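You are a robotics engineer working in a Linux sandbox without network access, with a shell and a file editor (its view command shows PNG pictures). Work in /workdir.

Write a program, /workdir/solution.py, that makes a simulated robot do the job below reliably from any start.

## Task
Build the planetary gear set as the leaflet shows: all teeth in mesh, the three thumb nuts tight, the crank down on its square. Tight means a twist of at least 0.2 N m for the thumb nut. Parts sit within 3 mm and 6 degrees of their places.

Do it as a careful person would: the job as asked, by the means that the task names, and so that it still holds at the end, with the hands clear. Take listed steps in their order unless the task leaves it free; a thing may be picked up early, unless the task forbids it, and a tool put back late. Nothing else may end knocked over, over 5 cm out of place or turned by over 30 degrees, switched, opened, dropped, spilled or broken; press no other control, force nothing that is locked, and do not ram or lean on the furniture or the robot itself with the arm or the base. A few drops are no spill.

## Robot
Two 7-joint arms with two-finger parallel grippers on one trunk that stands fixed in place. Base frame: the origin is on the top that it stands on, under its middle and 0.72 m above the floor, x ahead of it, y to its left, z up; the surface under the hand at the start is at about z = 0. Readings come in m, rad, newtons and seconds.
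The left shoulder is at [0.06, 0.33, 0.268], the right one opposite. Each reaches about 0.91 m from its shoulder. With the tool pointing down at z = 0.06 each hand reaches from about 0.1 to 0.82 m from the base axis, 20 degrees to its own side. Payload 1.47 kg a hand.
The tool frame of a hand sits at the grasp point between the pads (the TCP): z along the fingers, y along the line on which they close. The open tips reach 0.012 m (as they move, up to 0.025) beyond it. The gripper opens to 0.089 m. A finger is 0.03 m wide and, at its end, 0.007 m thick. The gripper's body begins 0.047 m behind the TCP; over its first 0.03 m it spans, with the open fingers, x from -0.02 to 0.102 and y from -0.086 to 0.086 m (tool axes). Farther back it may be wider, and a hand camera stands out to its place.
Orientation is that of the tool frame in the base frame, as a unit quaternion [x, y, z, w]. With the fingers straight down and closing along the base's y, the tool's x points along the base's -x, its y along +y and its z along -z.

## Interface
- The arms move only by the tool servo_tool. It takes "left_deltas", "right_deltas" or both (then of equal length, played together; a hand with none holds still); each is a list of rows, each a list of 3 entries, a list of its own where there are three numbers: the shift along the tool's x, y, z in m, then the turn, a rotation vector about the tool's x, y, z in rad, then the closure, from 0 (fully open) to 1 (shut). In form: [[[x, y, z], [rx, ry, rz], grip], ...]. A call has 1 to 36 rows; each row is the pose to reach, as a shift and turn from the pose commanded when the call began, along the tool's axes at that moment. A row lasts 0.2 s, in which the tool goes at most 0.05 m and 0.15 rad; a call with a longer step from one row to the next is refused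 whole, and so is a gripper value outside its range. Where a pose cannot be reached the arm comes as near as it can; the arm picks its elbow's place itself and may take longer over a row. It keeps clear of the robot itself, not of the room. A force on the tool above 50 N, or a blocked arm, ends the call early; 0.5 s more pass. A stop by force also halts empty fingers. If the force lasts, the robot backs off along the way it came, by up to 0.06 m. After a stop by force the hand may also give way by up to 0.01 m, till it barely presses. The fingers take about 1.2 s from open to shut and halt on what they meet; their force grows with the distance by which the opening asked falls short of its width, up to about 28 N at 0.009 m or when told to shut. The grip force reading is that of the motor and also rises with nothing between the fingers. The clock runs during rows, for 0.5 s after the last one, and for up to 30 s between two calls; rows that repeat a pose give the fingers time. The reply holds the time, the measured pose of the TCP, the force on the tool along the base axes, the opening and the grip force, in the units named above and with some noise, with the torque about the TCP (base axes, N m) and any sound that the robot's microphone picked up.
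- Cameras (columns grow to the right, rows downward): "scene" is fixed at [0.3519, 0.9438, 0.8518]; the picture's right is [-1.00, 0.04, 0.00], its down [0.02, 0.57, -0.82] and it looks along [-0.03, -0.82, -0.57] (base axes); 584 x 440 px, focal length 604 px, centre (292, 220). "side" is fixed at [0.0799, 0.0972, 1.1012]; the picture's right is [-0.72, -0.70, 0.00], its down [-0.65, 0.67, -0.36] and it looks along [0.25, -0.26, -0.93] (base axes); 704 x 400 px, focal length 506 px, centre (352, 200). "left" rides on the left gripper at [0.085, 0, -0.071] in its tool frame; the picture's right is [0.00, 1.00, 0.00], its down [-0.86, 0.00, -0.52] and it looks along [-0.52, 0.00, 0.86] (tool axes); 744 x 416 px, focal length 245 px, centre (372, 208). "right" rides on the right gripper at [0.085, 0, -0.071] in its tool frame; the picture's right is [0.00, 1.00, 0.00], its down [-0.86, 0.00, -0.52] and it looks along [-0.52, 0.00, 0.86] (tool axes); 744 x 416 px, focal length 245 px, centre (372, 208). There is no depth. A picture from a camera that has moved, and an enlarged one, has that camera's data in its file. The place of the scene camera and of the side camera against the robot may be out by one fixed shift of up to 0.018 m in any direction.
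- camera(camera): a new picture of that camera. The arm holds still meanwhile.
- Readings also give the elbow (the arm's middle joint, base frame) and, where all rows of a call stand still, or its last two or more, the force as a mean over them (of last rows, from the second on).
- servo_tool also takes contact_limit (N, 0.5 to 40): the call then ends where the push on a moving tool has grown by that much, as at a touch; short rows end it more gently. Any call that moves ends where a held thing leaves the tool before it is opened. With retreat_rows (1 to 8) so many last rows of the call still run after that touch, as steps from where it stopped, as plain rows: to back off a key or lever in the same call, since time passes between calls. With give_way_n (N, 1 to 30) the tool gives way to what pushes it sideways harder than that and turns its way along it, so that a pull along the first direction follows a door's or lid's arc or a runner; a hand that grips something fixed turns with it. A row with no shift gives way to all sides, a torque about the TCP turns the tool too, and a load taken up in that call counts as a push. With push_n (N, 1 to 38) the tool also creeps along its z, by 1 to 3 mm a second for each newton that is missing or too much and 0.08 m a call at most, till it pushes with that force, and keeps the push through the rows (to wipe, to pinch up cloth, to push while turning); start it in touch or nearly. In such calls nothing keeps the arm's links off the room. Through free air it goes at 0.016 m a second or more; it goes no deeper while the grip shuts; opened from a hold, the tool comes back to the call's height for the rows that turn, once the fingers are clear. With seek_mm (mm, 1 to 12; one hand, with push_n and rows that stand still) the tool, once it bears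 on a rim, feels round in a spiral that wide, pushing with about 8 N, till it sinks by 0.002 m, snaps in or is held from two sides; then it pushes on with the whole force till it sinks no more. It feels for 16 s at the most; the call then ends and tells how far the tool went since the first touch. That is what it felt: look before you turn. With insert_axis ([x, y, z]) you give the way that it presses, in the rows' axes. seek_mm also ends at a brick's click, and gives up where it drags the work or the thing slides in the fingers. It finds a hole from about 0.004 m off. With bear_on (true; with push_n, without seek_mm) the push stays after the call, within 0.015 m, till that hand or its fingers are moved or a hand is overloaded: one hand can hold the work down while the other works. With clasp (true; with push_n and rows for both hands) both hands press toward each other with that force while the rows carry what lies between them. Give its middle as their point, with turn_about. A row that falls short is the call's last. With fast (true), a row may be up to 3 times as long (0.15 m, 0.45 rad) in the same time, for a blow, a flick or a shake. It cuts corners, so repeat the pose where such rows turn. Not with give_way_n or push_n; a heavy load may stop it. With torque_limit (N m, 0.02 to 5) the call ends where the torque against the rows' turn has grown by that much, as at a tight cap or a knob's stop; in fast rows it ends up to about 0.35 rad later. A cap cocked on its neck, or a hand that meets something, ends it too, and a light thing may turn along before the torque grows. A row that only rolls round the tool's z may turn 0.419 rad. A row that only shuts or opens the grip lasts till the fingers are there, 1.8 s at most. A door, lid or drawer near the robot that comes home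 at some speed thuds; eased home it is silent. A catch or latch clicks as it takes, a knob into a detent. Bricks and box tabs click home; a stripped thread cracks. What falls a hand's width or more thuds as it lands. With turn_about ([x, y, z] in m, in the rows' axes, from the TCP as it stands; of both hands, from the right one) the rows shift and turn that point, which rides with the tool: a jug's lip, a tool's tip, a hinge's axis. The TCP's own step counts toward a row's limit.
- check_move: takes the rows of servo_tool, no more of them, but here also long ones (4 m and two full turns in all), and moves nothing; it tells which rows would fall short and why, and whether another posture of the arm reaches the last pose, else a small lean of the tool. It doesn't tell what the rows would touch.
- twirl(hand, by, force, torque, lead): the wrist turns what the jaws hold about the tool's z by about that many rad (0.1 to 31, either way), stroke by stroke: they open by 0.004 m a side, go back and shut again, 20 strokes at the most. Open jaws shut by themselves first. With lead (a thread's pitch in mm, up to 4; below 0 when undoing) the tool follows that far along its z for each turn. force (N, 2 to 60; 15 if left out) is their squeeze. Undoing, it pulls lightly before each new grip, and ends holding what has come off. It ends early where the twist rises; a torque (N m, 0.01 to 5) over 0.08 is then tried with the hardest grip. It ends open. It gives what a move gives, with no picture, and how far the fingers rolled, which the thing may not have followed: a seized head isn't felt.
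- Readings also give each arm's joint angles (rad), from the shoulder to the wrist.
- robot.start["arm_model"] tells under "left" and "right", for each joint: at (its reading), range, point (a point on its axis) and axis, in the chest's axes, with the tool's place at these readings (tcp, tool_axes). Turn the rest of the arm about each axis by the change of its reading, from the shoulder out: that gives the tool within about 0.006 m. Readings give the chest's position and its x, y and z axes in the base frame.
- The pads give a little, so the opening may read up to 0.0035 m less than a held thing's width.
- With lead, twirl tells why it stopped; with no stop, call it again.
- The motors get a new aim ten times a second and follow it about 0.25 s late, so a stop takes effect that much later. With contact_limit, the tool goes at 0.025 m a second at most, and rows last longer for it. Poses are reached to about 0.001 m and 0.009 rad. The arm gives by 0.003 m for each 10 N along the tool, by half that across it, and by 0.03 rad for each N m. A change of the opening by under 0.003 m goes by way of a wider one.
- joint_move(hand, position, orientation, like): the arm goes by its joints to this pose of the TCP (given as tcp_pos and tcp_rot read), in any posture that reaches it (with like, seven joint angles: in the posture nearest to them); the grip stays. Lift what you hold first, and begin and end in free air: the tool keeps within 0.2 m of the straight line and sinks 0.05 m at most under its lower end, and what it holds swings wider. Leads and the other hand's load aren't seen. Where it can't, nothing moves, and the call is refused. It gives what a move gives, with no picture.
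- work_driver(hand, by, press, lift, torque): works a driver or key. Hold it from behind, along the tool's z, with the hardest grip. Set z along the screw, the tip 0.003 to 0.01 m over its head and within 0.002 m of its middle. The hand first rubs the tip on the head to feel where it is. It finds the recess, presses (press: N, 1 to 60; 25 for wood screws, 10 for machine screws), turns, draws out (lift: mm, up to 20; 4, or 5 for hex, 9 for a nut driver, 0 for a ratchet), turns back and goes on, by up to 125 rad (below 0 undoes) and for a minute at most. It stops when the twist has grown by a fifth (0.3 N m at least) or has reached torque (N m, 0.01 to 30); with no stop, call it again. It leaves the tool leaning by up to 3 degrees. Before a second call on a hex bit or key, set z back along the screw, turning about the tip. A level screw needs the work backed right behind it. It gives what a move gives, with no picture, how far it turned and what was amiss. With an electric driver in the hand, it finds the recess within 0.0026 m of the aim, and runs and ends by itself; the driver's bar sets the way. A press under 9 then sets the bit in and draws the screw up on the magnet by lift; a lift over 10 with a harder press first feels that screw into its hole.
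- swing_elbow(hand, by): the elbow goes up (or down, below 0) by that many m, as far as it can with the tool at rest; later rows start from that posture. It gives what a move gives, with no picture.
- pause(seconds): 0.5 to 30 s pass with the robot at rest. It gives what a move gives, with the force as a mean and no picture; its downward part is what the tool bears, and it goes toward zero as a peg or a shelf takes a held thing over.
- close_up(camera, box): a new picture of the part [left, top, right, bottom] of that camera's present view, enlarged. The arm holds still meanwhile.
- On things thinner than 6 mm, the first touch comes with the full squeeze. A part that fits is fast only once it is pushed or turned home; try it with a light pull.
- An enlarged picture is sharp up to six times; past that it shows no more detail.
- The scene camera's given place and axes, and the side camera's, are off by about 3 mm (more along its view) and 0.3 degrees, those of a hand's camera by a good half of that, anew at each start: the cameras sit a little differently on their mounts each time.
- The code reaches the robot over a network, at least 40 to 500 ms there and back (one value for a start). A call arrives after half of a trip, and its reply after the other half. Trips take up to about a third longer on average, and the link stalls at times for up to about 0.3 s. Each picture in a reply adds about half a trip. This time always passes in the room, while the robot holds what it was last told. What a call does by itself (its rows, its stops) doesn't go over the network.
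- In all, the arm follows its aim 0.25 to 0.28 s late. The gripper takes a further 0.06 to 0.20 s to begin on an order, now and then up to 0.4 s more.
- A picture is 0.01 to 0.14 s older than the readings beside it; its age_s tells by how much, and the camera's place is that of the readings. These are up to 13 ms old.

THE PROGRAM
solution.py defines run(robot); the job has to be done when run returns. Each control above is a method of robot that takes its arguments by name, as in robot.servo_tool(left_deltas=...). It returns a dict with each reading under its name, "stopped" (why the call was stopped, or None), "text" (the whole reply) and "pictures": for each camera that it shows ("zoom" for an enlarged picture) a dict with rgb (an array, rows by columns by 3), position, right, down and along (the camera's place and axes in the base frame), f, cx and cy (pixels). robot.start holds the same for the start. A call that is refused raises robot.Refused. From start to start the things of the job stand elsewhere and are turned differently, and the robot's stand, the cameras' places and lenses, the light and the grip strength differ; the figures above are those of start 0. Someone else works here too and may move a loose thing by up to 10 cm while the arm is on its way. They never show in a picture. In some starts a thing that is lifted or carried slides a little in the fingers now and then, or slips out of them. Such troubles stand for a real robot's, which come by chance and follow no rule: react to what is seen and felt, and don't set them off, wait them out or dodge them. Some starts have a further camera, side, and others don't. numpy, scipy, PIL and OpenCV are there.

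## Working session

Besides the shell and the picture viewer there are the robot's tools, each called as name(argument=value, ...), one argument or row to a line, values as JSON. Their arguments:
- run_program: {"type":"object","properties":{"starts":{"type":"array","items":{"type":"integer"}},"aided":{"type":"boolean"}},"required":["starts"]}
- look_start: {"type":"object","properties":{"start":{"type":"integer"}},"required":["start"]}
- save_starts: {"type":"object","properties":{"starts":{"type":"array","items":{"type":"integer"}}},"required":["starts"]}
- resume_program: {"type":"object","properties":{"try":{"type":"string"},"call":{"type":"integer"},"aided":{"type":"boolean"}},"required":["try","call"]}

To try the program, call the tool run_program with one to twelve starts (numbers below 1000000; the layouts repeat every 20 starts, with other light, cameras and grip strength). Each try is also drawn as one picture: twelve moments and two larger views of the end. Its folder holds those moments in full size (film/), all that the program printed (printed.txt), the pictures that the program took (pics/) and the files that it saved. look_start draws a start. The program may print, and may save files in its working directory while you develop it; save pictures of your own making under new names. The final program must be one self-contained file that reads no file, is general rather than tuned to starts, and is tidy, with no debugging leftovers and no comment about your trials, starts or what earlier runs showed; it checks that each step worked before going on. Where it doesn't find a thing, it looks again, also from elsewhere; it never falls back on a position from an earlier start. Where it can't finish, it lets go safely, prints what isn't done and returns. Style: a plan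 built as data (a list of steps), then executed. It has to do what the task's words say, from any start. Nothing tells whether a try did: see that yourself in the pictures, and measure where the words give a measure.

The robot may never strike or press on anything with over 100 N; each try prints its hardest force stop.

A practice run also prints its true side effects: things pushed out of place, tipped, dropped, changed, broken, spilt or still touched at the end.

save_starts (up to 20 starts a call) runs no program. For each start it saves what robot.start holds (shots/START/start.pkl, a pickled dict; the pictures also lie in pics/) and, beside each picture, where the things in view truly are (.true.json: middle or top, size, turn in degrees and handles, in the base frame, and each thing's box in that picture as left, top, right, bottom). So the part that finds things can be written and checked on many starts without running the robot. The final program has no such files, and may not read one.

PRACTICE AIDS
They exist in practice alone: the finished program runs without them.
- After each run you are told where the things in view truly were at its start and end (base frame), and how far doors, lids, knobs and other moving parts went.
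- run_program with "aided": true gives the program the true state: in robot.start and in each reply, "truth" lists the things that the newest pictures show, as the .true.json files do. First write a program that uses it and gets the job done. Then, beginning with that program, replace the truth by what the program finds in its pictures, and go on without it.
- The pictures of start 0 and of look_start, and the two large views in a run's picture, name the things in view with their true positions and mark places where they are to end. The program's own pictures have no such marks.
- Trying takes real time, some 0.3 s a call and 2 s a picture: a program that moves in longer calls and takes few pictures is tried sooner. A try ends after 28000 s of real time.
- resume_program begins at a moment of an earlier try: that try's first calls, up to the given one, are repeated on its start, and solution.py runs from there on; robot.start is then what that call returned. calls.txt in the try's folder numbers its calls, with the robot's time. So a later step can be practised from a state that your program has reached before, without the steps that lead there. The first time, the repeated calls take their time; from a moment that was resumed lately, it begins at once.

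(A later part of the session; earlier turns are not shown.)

```bash
cd /workdir; ls; wc -l src/*.py; cat src/a_head.py src/b_shape.py src/c_parts.py
```

```text
dev
keep
lay.py
log.txt
pics
py
runs
shots
solution.py
src
start0
   89 src/a_head.py
  137 src/b_shape.py
  154 src/c_parts.py
  155 src/d_view.py
  218 src/e_find.py
  210 src/f_hand.py
   64 src/g_plan.py
  104 src/h_bench.py
  145 src/i_arms.py
  225 src/j_pick.py
  215 src/k_build.py
 1716 total
"""Builds the planetary gear set: bushes, sun, planets, ring, bridge, thumb nuts, crank."""
from contextlib import suppress
from copy import copy
from dataclasses import dataclass, replace
from functools import cached_property
from itertools import islice, product

import cv2
import numpy as np
from scipy.spatial.transform import Rotation

MM = 1e-3
TAU = 2 * np.pi
UP = np.array([0.0, 0.0, 1.0])


class Trouble(Exception):
    """A step went wrong; it may be tried again."""


def require(stopped):
    """Makes a trouble of a move that ended early."""
    if stopped:
        raise Trouble(stopped)


# ---------------------------------------------------------------- poses

def turn(vector):
    return Rotation.from_rotvec(vector).as_matrix()


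def turn_vector(matrix):
    return Rotation.from_matrix(matrix).as_rotvec()


def pose(place=(0, 0, 0), rotation=None, yaw=0.0):
    out = np.eye(4)
    out[:3, :3] = turn([0, 0, yaw]) if rotation is None else rotation
    out[:3, 3] = place
    return out


def inverse(t):
    return pose(-t[:3, :3].T @ t[:3, 3], t[:3, :3].T)


def apply(t, points):
    return np.asarray(points) @ t[:3, :3].T + t[:3, 3]


def shifted(t, by):
    return pose(t[:3, 3] + by, t[:3, :3])


def nudged(t, step):
    """The pose moved by a shift and a turn along its own axes."""
    return t @ pose(step[:3], turn(step[3:]))


def yaw_of(t):
    return float(np.arctan2(t[1, 0] - t[0, 1], t[0, 0] + t[1, 1]))


def tilt_of(t):
    return float(np.arccos(np.clip(t[2, 2], -1, 1)))


def wrap(angle, period=TAU):
    return (angle + period / 2) % period - period / 2


def heading(angle):
    return np.array([np.cos(angle), np.sin(angle), 0.0])


def length(vector):
    return float(np.linalg.norm(vector))


def apart(a, b):
    """Level distance between two poses."""
    return length(a[:2, 3] - b[:2, 3])


LOG = open("log.txt", "w")  #DEV
np.set_printoptions(precision=2, suppress=True, linewidth=200)  #DEV
def note(*a): print(*[round(float(x), 3) if isinstance(x, (float, np.floating)) else x for x in a], file=LOG, flush=True)  #DEV
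def six(t): return np.r_[t[:3, 3] * 1000, np.degrees(turn_vector(t[:3, :3] @ turn(-UP * yaw_of(t)))[:2]), np.degrees(yaw_of(t))]  #DEV
# ---------------------------------------------------------------- shapes

class Shape:
    """A body made of convex solids, with sample points on its edges. Built in mm, kept in m."""

    def __init__(self, spacing, berth=1.5):
        self.spacing, self.berth = spacing, berth * MM
        self.solids, self.corners, self.barrels = [], [], []
        self.points, self.tangents = np.zeros((0, 3)), np.zeros((0, 3))

    def _edge(self, points, tangents):
        self.points = np.vstack([self.points, points * MM])
        self.tangents = np.vstack([self.tangents, tangents])

    def line(self, a, b):
        a, b = np.array(a, float), np.array(b, float)
        n = max(1, round(length(b - a) / self.spacing))
        share = (np.arange(n)[:, None] + 0.5) / n
        self._edge(a + share * (b - a), np.tile((b - a) / length(b - a), (n, 1)))
        return self

    def circle(self, radius, z, at=(0, 0)):
        n = max(16, round(TAU * radius / self.spacing))
        a = np.arange(n) * TAU / n
        self._edge(np.c_[at[0] + radius * np.cos(a), at[1] + radius * np.sin(a), np.full(n, z)],
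                   np.c_[-np.sin(a), np.cos(a), np.zeros(n)])
        return self

    def bore(self, radius, *ends, at=(0, 0)):
        for z in ends:
            self.circle(radius, z, at)
        return self

    def solid(self, low, high, z0, z1):
        """The solid between two like, convex, anticlockwise outlines at two heights."""
        low, high = np.c_[low, np.full(len(low), z0)] * MM, np.c_[high, np.full(len(high), z1)] * MM
        normals = np.cross(np.roll(low, -1, 0) - low, high - low)
        normals /= np.linalg.norm(normals, axis=1, keepdims=True)
        offsets = np.r_[(normals * low).sum(1), -z0 * MM, z1 * MM]
        self.solids.append((np.vstack([normals, -UP, UP]), offsets))
        self.corners.append(np.vstack([low, high]))
        return self

    def lathe(self, profile, at=(0, 0)):
        """A round body through the (radius, z) pairs of the profile."""
        a = np.arange(32) * TAU / 32
        unit = np.c_[np.cos(a), np.sin(a)]
        for (r0, z0), (r1, z1) in zip(profile, profile[1:]):
            if z1 > z0:
                self.solid(at + r0 * unit, at + r1 * unit, z0, z1)
                if r0 == r1:
                    self.barrels.append(np.array([*at, r0, z0, z1]) * MM)
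        for radius, z in profile:
            self.circle(radius, z, at)
        return self

    def prism(self, outline, z0, z1, sides=None, uprights=None):
        """An upright block; sides and uprights name those of its edges that can be seen."""
        outline = np.array(outline, float)
        n = len(outline)
        for k in range(n) if sides is None else sides:
            for z in (z0, z1):
                self.line([*outline[k], z], [*outline[(k + 1) % n], z])
        for k in range(n) if uprights is None else uprights:
            self.line([*outline[k], z0], [*outline[k], z1])
        return self.solid(outline, outline, z0, z1)

    def edges(self, eye):
        """All edge samples, with the flanks of round solids as they appear from the eye."""
        points, tangents = [self.points], [self.tangents]
        for x, y, radius, z0, z1 in self.barrels:
            reach = np.hypot(eye[0] - x, eye[1] - y)
            if reach > 1.3 * radius:
                n = max(1, round((z1 - z0) / (self.spacing * MM)))
                z = z0 + (np.arange(n) + 0.5) / n * (z1 - z0)
                for side in (-1, 1):
                    a = np.arctan2(eye[1] - y, eye[0] - x) + side * np.arccos(radius / reach)
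                    points.append(np.c_[np.full(n, x + radius * np.cos(a)), np.full(n, y + radius * np.sin(a)), z])
                    tangents.append(np.tile(UP, (n, 1)))
        return np.vstack(points), np.vstack(tangents)

    @cached_property
    def faces(self):
        """All normals and offsets, and where each solid's faces begin."""
        normals, offsets = zip(*self.solids)
        return np.vstack(normals), np.concatenate(offsets), np.cumsum([0, *map(len, offsets)])[:-1]

    @cached_property
    def vertices(self):
        return np.vstack(self.corners)

    @cached_property
    def middle(self):
        return UP * self.vertices[:, 2].max() / 2

    @cached_property
    def radius(self):
        return float(np.linalg.norm(self.vertices - self.middle, axis=1).max())

    @cached_property
    def filling(self):
        """Some points spread through the body."""
        points = np.random.default_rng(0).uniform(self.vertices.min(0), self.vertices.max(0), (1500, 3))
        return points[self.gap(points) < 0][:64]

    def gap(self, points):
        """How far, at the least, each point is from the body; below zero inside it."""
        normals, offsets, starts = self.faces
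        gaps = np.linalg.norm(points - self.middle, axis=1) - self.radius
        near = gaps < 0.08
        if near.any():
            gaps[near] = np.maximum.reduceat(points[near] @ normals.T - offsets, starts, axis=1).min(1)
        return gaps

    def hides(self, points, eye, margin):
        """Which points the body, grown by the margin, hides from the eye (all in the body's frame)."""
        normals, offsets, starts = self.faces
        ray = eye - points
        nearest = np.clip(((self.middle - points) * ray).sum(1) / (ray * ray).sum(1), 0, 1)
        hidden = np.linalg.norm(points + nearest[:, None] * ray - self.middle, axis=1) < self.radius + margin
        if hidden.any():
            rate = (ray[hidden] @ normals.T).astype(np.float32) + 1e-12
            at = (offsets + margin - points[hidden] @ normals.T).astype(np.float32) / rate
            enter = np.maximum.reduceat(np.where(rate < 0, at, 0), starts, axis=1)
            leave = np.minimum.reduceat(np.where(rate > 0, at, 1), starts, axis=1)
            hidden[hidden] = (enter < leave).any(1)
        return hidden


def spun(outline, angle):
    return np.array(outline, float) @ turn([0, 0, angle])[:2, :2].T


def box(x0, x1, y0, y1):
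    return np.array([(x0, y0), (x1, y0), (x1, y1), (x0, y1)], float)


# ---------------------------------------------------------------- the parts (mm; origin in the middle of the underside)
# The shapes follow the edges as they show in pictures, a little inside the chamfers.

STUD_CIRCLE = 48.0


def plate_shape():
    shape = Shape(4).prism(box(-94.6, 94.6, -94.6, 94.6), 0, 9, uprights=())
    shape.spacing = 1.5
    shape.lathe([(2.8, 9), (2.8, 41.5)])
    for k in range(3):
        shape.lathe([(2.8, 9), (2.8, 66.5)], spun((STUD_CIRCLE, 0), k * TAU / 3))
    for k in range(4):
        shape.circle(2.7, 9, spun((86.3, 86.3), k * TAU / 4))
    return shape


def bush_shape():
    shape = Shape(1).lathe([(11, 0), (11, 3)]).lathe([(6.9, 3), (6.9, 33.8), (5.7, 35.8)])
    return shape.bore(3.5, 0, 35.8)


def gear_shape():
    shape = Shape(1.4).lathe([(18.8, 0), (18.8, 17.6)]).lathe([(13.6, 17.6), (13.6, 31.7)])
    tooth = [(18.3, -1.55), (22.4, -1.5), (27.4, -0.95), (27.4, 0.95), (22.4, 1.5), (18.3, 1.55)]
    for k in range(12):
        shape.prism(spun(tooth, k * TAU / 12), 0, 17.6, sides=range(5), uprights=(2, 3))
    return shape


def planet_shape():
    return gear_shape().bore(7.4, 0, 31.7)


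def sun_shape():
    shape = gear_shape().lathe([(10.95, 31.7), (10.95, 49.4)]).bore(7.4, 0)
    return shape.prism(box(-5.65, 5.65, -5.65, 5.65), 49.4, 65.1)


def ring_shape():
    shape = Shape(2.5).circle(87.2, 0).circle(87.2, 23.1).circle(77.4, 23.1)
    tooth, wall = [(77.4, 2.6), (69.2, 1.35), (69.2, -1.35), (77.4, -2.6)], [(77.2, 6.8), (77.2, -6.8), (86.9, -7.6), (86.9, 7.6)]
    for k in range(36):
        shape.prism(spun(tooth, k * TAU / 36), 0, 23.1, sides=range(3), uprights=(1, 2))
        shape.solid(spun(wall, k * TAU / 36), spun(wall, k * TAU / 36), 0, 23.1)
    return shape


def bridge_shape():
    shape = Shape(1.4).lathe([(19, 0), (19, 15.2)]).bore(11.8, 0, 15.2)
    for k in range(3):
        boss = spun((STUD_CIRCLE, 0), k * TAU / 3)
        shape.prism(spun(box(15, 44, -9, 9), k * TAU / 3), 0, 5.1, sides=(0, 2), uprights=())
        shape.lathe([(11, 0), (11, 5.1)], boss).bore(3.55, 0, 5.1, at=boss)
    return shape


def nut_shape():
    return Shape(1).lathe([(9.75, 0), (9.75, 8.7)]).lathe([(12.4, 8.7), (12.4, 21.4)]).bore(3.35, 0, 21.4)


def crank_shape():
    shape = Shape(1.2).lathe([(13.5, 0), (13.5, 24.9)])
    shape.prism(box(11, 45.5, -6.8, 6.8), 18.1, 25.1, sides=(0, 1, 2), uprights=(1, 2))
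    shape.prism(box(-19, -11, -6.8, 6.8), 18.1, 25.1, sides=(0, 2), uprights=())
    shape.lathe([(6.8, 25.1), (6.8, 46), (5, 49.8)], (39, 0))
    return shape.lathe([(10, 16.2), (10, 28.5), (8.4, 30.6)], (-27.1, 0))


def leaflet_shape():
    """The leaning board on its stand; the origin is the middle of its foot."""
    shape = Shape(12, berth=12).solid(box(0, 193, -210, 210), box(149, 193, -210, 210), 4, 265)
    corners = [(0, -210, 5), (0, 210, 5), (149, 210, 265), (149, -210, 265)]
    for a, b in zip(corners, corners[1:] + corners[:1]):
        shape.line(a, b)
    return shape


def upright(z, x=0.0, y=0.0, yaws=np.arange(24) * TAU / 24):
    """Frames for a pinch from above, with the finger tips at that height."""
    return [pose(np.array([x, y, z]) * MM, yaw=yaw) for yaw in yaws]


def end_to_end(height):
    """Frames for a pinch along the axis of a part that lies on its side."""
    return [pose(np.array([7, 0, height / 2]) * MM, turn([0, -TAU / 4, 0])) @ pose(yaw=side) for side in (-TAU / 4, TAU / 4)]


@dataclass(frozen=True, eq=False)
class Grip:
    """Where a part is pinched: its width there, the frames that the finger tips can take, and the jaws' slack."""
    width: float
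    frames: list
    slack: float = 18

    @property
    def shut(self):
        return self.width * MM

    @property
    def wide(self):
        return (self.width + self.slack) * MM


@dataclass(frozen=True, eq=False)
class Kind:
    """A sort of part. It looks the same again after a turn by its period (0: after any turn).

    It is fitted by its first grip. Falls are the (tilt, side) in degrees at which it can lie when not upright.
    """
    name: str
    count: int
    shape: Shape
    colour: str
    period: float
    trials: int
    grips: tuple = ()
    falls: tuple = ()

    def rests(self, fallen):
        """For each way to lie on the mat, its poses under a number of turns."""
        for tilt, side in np.radians([(0, 0), *(self.falls if fallen else ())]):
            rotation = turn([0, tilt, 0]) @ turn(-UP * side)
            rest = pose(-UP * (self.shape.vertices @ rotation[2]).min(), rotation)
            period, trials = (TAU, 24) if np.sin(tilt) > 0.01 else (self.period, self.trials)
            yield [pose(yaw=period * k / trials) @ rest for k in range(trials)]


WALL = Grip(18, [frame for gap in np.arange(0.5, 36, 2) * TAU / 36
                 for frame in upright(3.5, *spun((78.2, 0), gap), yaws=(gap - TAU / 4, gap + TAU / 4))])
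TEETH = Grip(54.5, upright(3))
PLATE = Kind("plate", 1, plate_shape(), "pale", TAU, 24)
BUSH = Kind("bush", 4, bush_shape(), "yellow", 0, 1,
            (Grip(13.9, upright(10)), Grip(13.9, upright(19) + upright(26)), Grip(22, upright(-12)), Grip(36, end_to_end(36))), ((98, 0),))
SUN = Kind("sun gear", 1, sun_shape(), "yellow", TAU / 4, 9,
           (Grip(21.8, upright(34)), TEETH), ((113, 15), (113, 45), (113, 75)))
PLANET = Kind("planet gear", 3, planet_shape(), "blue", TAU / 12, 3,
              (Grip(27.6, upright(19.7)), TEETH), ((90, 15), (134, 15), (180, 0)))
RING = Kind("ring gear", 1, ring_shape(), "dark", TAU / 36, 3, (WALL,))
BRIDGE = Kind("bridge", 1, bridge_shape(), "pale", TAU / 3, 12, (Grip(38, upright(7)),))
NUT = Kind("thumb nut", 3, nut_shape(), "dark", 0, 1, (Grip(25, upright(10)),), ((73, 0), (90, 0), (180, 0)))
CRANK = Kind("crank", 1, crank_shape(), "red", TAU, 36,
             (Grip(26.8, upright(8, yaws=(0, TAU / 2))), Grip(13.6, upright(28, x=39))),
             ((28, 0), (40, 51), (40, -51), (90, 81), (90, -81), (163, 180)))
PARTS = (BUSH, SUN, PLANET, RING, BRIDGE, NUT, CRANK)
LEAFLET = leaflet_shape()
ARM_FOOT = Shape(50).lathe([(62, 0), (62, 14)]).lathe([(52, 14), (52, 340)])
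SHOULDER = Shape(50).lathe([(95, 180), (95, 360)])
POST = Shape(50).lathe([(52, 0), (52, 100)]).lathe([(25, 100), (25, 300)], (-15, 0))
FENCE = Shape(50)
for near, far in ((-900, -580), (580, 900)):
    FENCE.solid(box(-100, 900, near, far), box(-100, 900, near, far), 0, 160)
```

```bash
cd /workdir; cat src/f_hand.py src/g_plan.py src/h_bench.py
```

```text
# ---------------------------------------------------------------- the hands
# A hand's pose is its tool frame turned so that z points up: the camera then sits at -x, the jaws close along y.

FLIP = pose(rotation=np.diag([-1.0, 1.0, -1.0]))
CAMERA = FLIP @ pose([0.085, 0, -0.070], np.array([[0, 1, 0], [-0.855, 0, -0.518], [-0.518, 0, 0.855]]).T)
FULL_OPENING = 0.089
ROW_SHIFT, ROW_TURN, MOST_ROWS = 0.047, 0.138, 36
WRIST, NEAREST, FARTHEST, ROLL_MARGIN = 0.25, 0.19, 0.71, 0.4


def tip_depth(opening):
    """How far the finger tips reach below the TCP: the jaws swing on parallel links."""
    return float(np.sqrt(0.055 ** 2 - (opening / 2 - 0.009) ** 2) - 0.0296)


def finger_shape(opening):
    """What of the gripper can come between the camera and the work."""
    shape, face, tip = Shape(3), opening / 2 / MM - 0.5, -tip_depth(opening) / MM - 1
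    for side in (-1, 1):
        def slab(half, thick):
            return box(-half, half, *sorted((side * face, side * (face + thick))))
        shape.solid(slab(9.5, 8), slab(16, 9), tip, tip + 13)
        shape.solid(slab(16, 11), slab(17, 17), tip + 13, tip + 45)
        shape.solid(slab(19, 25), box(-22, 22, *sorted((side * 10, side * 72))), tip + 42, 80)
    return shape.solid(box(-23, 23, -55, 55), box(-40, 40, -55, 55), 42, 150)


def hand_balls(opening):
    """Spheres (x, y, z, radius) that cover the fingers, the gripper, the camera and the wrist."""
    tip, face, balls = -tip_depth(opening), opening / 2, []
    for side in (-1, 1):
        balls += [(x, side * (face + 0.004), tip + 0.004, 0.004) for x in (-0.008, 0, 0.008)]
        balls += [(x, side * (face + 0.006), tip + z, 0.006) for x in (-0.01, 0, 0.01) for z in (0.016, 0.028)]
        balls += [(x, side * (face + 0.013), tip + 0.05, 0.013) for x in (-0.006, 0.006)]
        balls += [(0, side * (face / 2 + 0.04), 0.062, 0.018), (0, side * 0.03, 0.1, 0.038)]
    balls += [(-0.085, 0, 0.075, 0.024), (-0.062, 0, 0.11, 0.016)]
    balls += [(0, 0, z, 0.047) for z in (0.13, 0.17, 0.21, 0.25, 0.29)]
    return np.array(balls)


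def lowest(place, balls):
    return (apply(place, balls[:, :3])[:, 2] - balls[:, 3]).min()


def line(start, goal, step=ROW_SHIFT, swivel=ROW_TURN):
    """Evenly spaced poses from after the start up to the goal."""
    change = inverse(start) @ goal
    motion = np.r_[change[:3, 3], turn_vector(change[:3, :3])]
    n = int(np.ceil(max(1, length(motion[:3]) / step, length(motion[3:]) / swivel)))
    return [nudged(start, motion * k / n) for k in range(1, n + 1)]


class Hand:
    """One arm with its gripper and camera, and the part that it holds."""

    def __init__(self, robot, name):
        self.robot, self.name, self.reply = robot, name, robot.start
        self.shoulder = np.array(robot.start["arm_model"][name]["point"][0][:2]) + robot.start["chest position"][:2]
        self.side = 1 if name == "left" else -1
        self.mount, self.plate = np.zeros(6), None
        self.closure, self.parked = 0.0, False
        self.load, self.grip = None, None

    def reading(self, name):
        return self.reply[f"{self.name}_{name}"]

    @property
    def now(self):
        return pose(self.reading("tcp_pos"), Rotation.from_quat(self.reading("tcp_rot")).as_matrix()) @ FLIP

    @property
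    def opening(self):
        return self.reading("opening")

    def holds(self):
        """Whether the jaws are shut on something as wide as the part's grip."""
        return self.closure == 1 and -0.005 < self.opening - self.grip.shut < 0.004

    def balls(self):
        """Spheres that cover the hand and what it holds."""
        if self.load is None:
            return hand_balls(self.opening)
        points = apply(self.load.place, self.load.kind.shape.vertices[::7])
        return np.vstack([hand_balls(self.opening), np.c_[points, np.zeros(len(points))]])

    def polar(self, place):
        """The wrist's reach and bearing from the shoulder, the height, the roll (within 0 to TAU) and the lean."""
        out = place[:2, 3] + WRIST * place[:2, 2] - self.shoulder
        bearing, yaw = np.arctan2(out[1], out[0]), yaw_of(place)
        lean = turn_vector(turn(-UP * yaw) @ place[:3, :3])[:2]
        return np.array([length(out), bearing, place[2, 3], (yaw - bearing) % TAU, *lean])

    def from_polar(self, reach, bearing, z, roll, lean_x=0.0, lean_y=0.0):
        rotation = turn(UP * (roll + bearing)) @ turn([lean_x, lean_y, 0])
        return pose([*(self.shoulder + reach * heading(bearing)[:2] - WRIST * rotation[:2, 2]), z], rotation)

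    def strain(self, place):
        """Zero for an easy pose, about one at the edge of what the arm can do, infinite beyond."""
        reach, _, _, roll = self.polar(place)[:4]
        if not (NEAREST <= reach <= FARTHEST and ROLL_MARGIN <= roll <= TAU - ROLL_MARGIN):
            return np.inf
        return max(0.0, (0.27 - reach) / 0.08, (reach - 0.63) / 0.08) + (abs(roll - np.pi) / (np.pi - ROLL_MARGIN)) ** 4

    def rows_to(self, places):
        back, rows, last = inverse(self.now @ FLIP), [], np.zeros(3)
        for place in places:
            step = back @ place @ FLIP
            short = turn_vector(step[:3, :3])
            last = min(short, short * (1 - TAU / max(length(short), 1e-9)), key=lambda vector: length(vector - last))
            rows.append([step[:3, 3].tolist(), last.tolist(), self.closure])
        return rows

    def can_follow(self, places):
        rows = self.rows_to(places[::-1][::1 + len(places) // MOST_ROWS][::-1])
        try:
            verdict = self.robot.check_move(**{f"{self.name}_deltas": rows})["text"]
        except self.robot.Refused as refusal:
            verdict = str(refusal)
        if "every row is in reach" not in verdict: note("      check:", len(rows), verdict[:60], "...", verdict[verdict.find("("):][:200])  #DEV
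        return "every row is in reach" in verdict

    def servo(self, rows, **options):
        return self.call(self.robot.servo_tool, **{f"{self.name}_deltas": rows}, **options)

    def call(self, control, **arguments):
        """Works one of the robot's controls; returns why it stopped, or None."""
        try:
            self.reply = control(**arguments)
        except self.robot.Refused as refusal:
            raise Trouble(f"the robot refused: {refusal}") from None
        if self.reply["stopped"] and "as much as was asked" not in self.reply["stopped"]: note("      stop:", self.reply["stopped"][:250], six(self.now), self.reading("force"), self.opening)  #DEV
        return self.reply["stopped"]

    def follow(self, places, **options):
        """Runs through the poses; returns why it stopped, or None."""
        while places:
            places = [step for a, b in zip([self.now, *places], places) for step in line(a, b, 0.049, 0.145)]
            count = min([MOST_ROWS, *(k for k, row in enumerate(self.rows_to(places)) if length(row[1]) > 2.8)])
            some, places = places[:count], places[count:]
            stopped = self.servo(self.rows_to(some), **options)
            if stopped:
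                return stopped
            miss = inverse(self.now) @ some[-1]
            if length(miss[:3, 3]) > 0.012 or length(turn_vector(miss[:3, :3])) > 0.05:
                note("      fell short", six(miss), self.reading("joint angles"), self.reply["text"][:300])  #DEV
                return "the arm fell short"
        return None

    def go(self, goal, step=ROW_SHIFT, **options):
        return self.follow(line(self.now, goal, step), **options)

    def unwind(self, goal):
        """Goes by the joints, into a posture like the first one."""
        tool = goal @ FLIP
        return self.call(self.robot.joint_move, hand=self.name, position=tool[:3, 3].tolist(),
                         orientation=Rotation.from_matrix(tool[:3, :3]).as_quat().tolist(),
                         like=list(self.robot.start[f"{self.name}_joint angles"]))

    def settle(self, goal, point, tolerance):
        """Corrects the pose till that point of the hand is, seen from above, close enough to where the goal has it."""
        for _ in range(4):
            if length((apply(self.now, point) - apply(goal, point)) * [1, 1, 0.4]) < tolerance or self.go(goal):
                break

    def aim_jaws(self, opening):
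        """The jaws go to this opening during the next move."""
        self.closure = float(np.clip(1 - opening / FULL_OPENING, 0, 1))

    def set_jaws(self, opening):
        self.aim_jaws(opening)
        self.servo([[[0, 0, 0], [0, 0, 0], self.closure]])

    def swing(self, polars):
        """Poses along straight lines in polar coordinates."""
        places = []
        for a, b in zip(polars, polars[1:]):
            rough = [self.from_polar(*polar) for polar in np.linspace(a, b, 5)]
            rows = 4 * max(len(line(p, q, ROW_SHIFT / 8, ROW_TURN / 8)) for p, q in zip(rough, rough[1:])) // 8 + 1
            places += [self.from_polar(*polar) for polar in np.linspace(a, b, rows + 1)[1:]]
        return places

    def routes(self, goal, height):
        """Ways to the goal at no less than that height: direct, out in front of the shoulder, rising aslant, or higher up."""
        a, b = self.polar(self.now), self.polar(goal)
        wrist = np.pi + self.side * self.reading("joint angles")[6]
        a[3] = wrist + wrap(a[3] - wrist)
        for extra in (0.0, 0.06, 0.2):
            first, last = (np.r_[end[:2], max(end[2], height + extra), end[3:]] for end in (a, b))
            rise, sink = [a] * bool(first[2] > a[2] + MM), [b] * bool(last[2] > b[2] + MM)
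            yield self.swing([*rise, first, last, *sink])
            for reach, slant in ((0.5, 0), (0.38, 0), (0.38, 0.25)):
                by = [np.r_[min(reach, max(0.3, end[0])), np.clip(end[1], -1, 1), end[2:]] for end in (first, last)]
                yield self.swing([*rise, first + slant * (by[0] - first), *by, last, *sink])

    def look(self, points=None):
        """A picture of the whole view, or enlarged around these points."""
        if points is None:
            picture = self.robot.camera(camera=self.name)["pictures"][self.name]
        else:
            whole = self.robot.start["pictures"][self.name]
            size = np.array(whole["rgb"].shape[1::-1], float)
            pixels = np.clip(View(whole).project(points, self.now @ CAMERA)[0], 0, size)
            low, high = pixels.min(0) - 10, pixels.max(0) + 10
            half = size * np.clip(((high - low) / size).max(), 1 / 6, 0.99) / 2
            middle = np.clip((low + high) / 2, half, size - half)
            window = [round(float(edge), 1) for edge in (*(middle - half), *(middle + half))]
            picture = self.robot.close_up(camera=self.name, box=window)["pictures"]["zoom"]
        return View(picture, self.mount, [(finger_shape(self.opening), self.now)])


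# ---------------------------------------------------------------- the plan

STUDS = tuple(tuple(spun((STUD_CIRCLE, 0), k * TAU / 3)) for k in range(3))
PLATE_TOP, GEAR_SEAT, GEAR_TOP, PIN_TOP, BUSH_END = 10, 13, 31, 42, 46
NUT_SEAT, THREAD_TOP, SQUARE_FOOT, STUD_TOP, SQUARE_TOP = 52, 57.2, 63, 67, 79


def yaws(built, kind):
    return [(np.arctan2(thing.place[1, 3], thing.place[0, 3]), yaw_of(thing.place)) for thing in built if thing.kind is kind]


def any_way(built, at):
    return 0.0, 0.0


def into_sun(built, at):
    """The turn, and its period, at which a planet's teeth fall into the sun's gaps."""
    return 2 * np.arctan2(at[1], at[0]) - yaws(built, SUN)[0][1] + TAU / 24, TAU / 12


def over_planets(built, at):
    """The turn at which the ring's teeth fall into the gaps of all planets."""
    wanted = [way + wrap(yaw - way, TAU / 12) / 3 + TAU / 72 for way, yaw in yaws(built, PLANET)]
    spread = wrap(np.array(wanted) - wanted[0], TAU / 36)
    return wanted[0] + (spread.min() + spread.max()) / 2, TAU / 36


def over_studs(built, at):
    return 0.0, TAU / 3


def on_square(built, at):
    return yaws(built, SUN)[0][1], TAU / 4


@dataclass(frozen=True)
class Step:
    """What to do with which part: where on the plate, and at which heights its underside enters and ends (mm)."""
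    name: str
    action: str
    kind: Kind
    at: tuple
    entry: float
    seat: float
    turned: object = any_way

    def place(self, yaw=0.0):
        return pose(np.r_[self.at, self.seat] * MM, yaw=yaw)


PLAN = [
    Step("bush on the middle pin", "fit", BUSH, (0, 0), PIN_TOP, PLATE_TOP),
    *(Step(f"bush on stud {k + 1}", "fit", BUSH, at, STUD_TOP, PLATE_TOP) for k, at in enumerate(STUDS)),
    Step("sun gear on the middle bush", "fit", SUN, (0, 0), BUSH_END, GEAR_SEAT),
    *(Step(f"planet gear {k + 1} in mesh", "fit", PLANET, at, BUSH_END, GEAR_SEAT, into_sun) for k, at in enumerate(STUDS)),
    Step("ring gear in mesh", "fit", RING, (0, 0), GEAR_TOP, PLATE_TOP, over_planets),
    Step("bridge on the studs", "fit", BRIDGE, (0, 0), STUD_TOP, BUSH_END, over_studs),
    *(step for k, at in enumerate(STUDS) for step in (
        Step(f"thumb nut on stud {k + 1}", "fit", NUT, at, STUD_TOP, THREAD_TOP),
        Step(f"thumb nut {k + 1} tight", "tighten", NUT, at, THREAD_TOP, NUT_SEAT))),
    Step("crank down on the square", "fit", CRANK, (0, 0), SQUARE_TOP, SQUARE_FOOT, on_square),
]


# ---------------------------------------------------------------- what stands where

SURE = 0.38
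KIT_REACH = 0.52


class Bench:
    """All that is known of the things on the bench. Built things are kept in the plate's frame."""

    def __init__(self, hands):
        self.hands = hands
        self.plate, self.leaflets, self.views = None, [], []
        self.loose, self.built, self.mirages = [], [], []
        self.disturbed = False

    def plate_for(self, hand):
        return self.plate if hand.plate is None else hand.plate

    def work(self, hand, *without):
        """(shape, pose) of the parts that are built in."""
        return [(thing.kind.shape, self.plate_for(hand) @ thing.place) for thing in self.built if thing not in without]

    def bodies(self, hand, *without):
        """(shape, pose) of all that stands on the bench."""
        bodies = [(POST, pose()), *((LEAFLET, place) for place in self.leaflets)]
        for other in self.hands:
            bodies += [(shape, pose([*other.shoulder, 0])) for shape in (ARM_FOOT, SHOULDER)[:1 if other is hand else 2]]
        if self.plate is not None and PLATE not in without:
            bodies.append((PLATE.shape, self.plate_for(hand)))
        return bodies + [(thing.kind.shape, thing.place) for thing in self.loose if thing not in without] + self.work(hand, *without)

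    def room(self, hand, places, balls, *without):
        """By how much the spheres keep clear of everything, and of the next work places, beyond each thing's berth."""
        points = np.vstack([apply(place, balls[:, :3]) for place in places])
        radii = np.tile(balls[:, 3], len(places))
        fences = [] if self.plate is None else [(FENCE, pose([0, self.plate[1, 3], 0]))]
        return min((shape.gap(apply(inverse(place), points)) - radii).min() - shape.berth
                   for shape, place in self.bodies(hand, *without) + fences)

    def of_the_kit(self, thing):
        return abs(thing.middle[1] - self.plate[1, 3]) < KIT_REACH

    def on_the_mat(self, thing):
        """Whether the thing, seen from above, is clear of the plate."""
        ground = apply(inverse(self.plate), thing.corners) * [1, 1, 0] + UP * 4 * MM
        return self.of_the_kit(thing) and PLATE.shape.gap(ground).min() > 0

    def without_leaflets(self, view):
        """The leaflets' pictures show parts too."""
        return view.behind((LEAFLET, place) for place in self.leaflets)

    def spot(self, hand, view, kinds, fallen=False):
        """The things that seem to rest on the mat in this view; they count for less where a hand has failed before."""
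        found = spot(self.without_leaflets(view).behind(self.work(hand)), kinds, fallen)
        for thing in found:
            thing.merit *= 0.6 ** sum(mirage.kind is thing.kind and mirage.near(thing) for mirage in self.mirages)
        return found

    def hunt(self, hand, views, kind):
        """Rough poses for a part that none of the known things accounts for."""
        plate = self.plate_for(hand)
        known = [Thing(PLATE, plate), *(Thing(thing.kind, plate @ thing.place) for thing in self.built)]
        known += [thing for thing in self.loose if thing.merit > SURE]
        return list(filter(self.of_the_kit, hunt([self.without_leaflets(view) for view in views], kind, known)))

    def locate(self, hand, views, kind):
        """Fits a part that may lie anyhow to views from several sides, and takes it into stock."""
        others = self.bodies(hand, *(thing for thing in self.loose if thing.merit <= SURE))

        def fitted(places):
            return best_fit(refit(views, kind.shape, place, others, (5, 3, 2, 1.2, 0.8), ADRIFT) for place in places)

        if guesses := self.hunt(hand, views, kind)[:8]:
            place, _ = fitted(guess.place for guess in guesses)
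            place, fit = fitted(place @ spin for spin in next(kind.rests(False)))
            note("   located", kind.name, six(place), np.degrees(tilt_of(place)), fit.support, fit.count, guesses[0].merit)  #DEV
            self.take_stock([Thing(kind, place, fit.support)])

    def wanted(self, kind):
        return kind.count - sum(thing.kind is kind for thing in self.built)

    def lacking(self):
        """The kinds of which a part is missing or in doubt."""
        return [kind for kind in PARTS if sum(thing.kind is kind and thing.merit > SURE for thing in self.loose) < self.wanted(kind)]

    def take_stock(self, found):
        """Keeps the best of the loose things known so far and of those found."""
        found = [thing for thing in distinct(self.loose + found) if thing.merit > 0.2]
        self.loose = [thing for kind in PARTS for thing in [thing for thing in found if thing.kind is kind][:self.wanted(kind)]]
        note("   stock", six(self.plate), *map(six, self.leaflets), [kind.name for kind in self.lacking()])  #DEV
        for thing in found: note("      ", "+" if thing in self.loose else "-", thing.kind.name, six(thing.place), thing.merit)  #DEV

    def free_spots(self, hand, radius):
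        """Places where the mat was seen bare and nothing is known to stand, the nearest to the plate first."""
        disc = np.array([heading(angle) * radius * share for angle in np.arange(12) * TAU / 12 for share in (0.3, 0.65, 1)])
        spots = np.array([(x, y, 0) for x in np.arange(0.24, 0.55, 0.02) for y in np.arange(-0.52, 0.3, 0.02)])
        bare = np.zeros((len(spots), len(disc)), bool)
        for view in self.views:
            pixels = view.project(spots[:, None] + disc)[0]
            bare |= view.inside(pixels) & (sample(colour_masks(view)["mat"].astype(np.float32), pixels) > 0.5)
        spots = sorted(spots[bare.all(1)], key=lambda place: length(place - self.plate[:3, 3]) + abs(place[0] - 0.38))
        return (place for place in spots if self.room(hand, [pose(place)], np.array([[0, 0, 0.005, radius]])) > 0)
```

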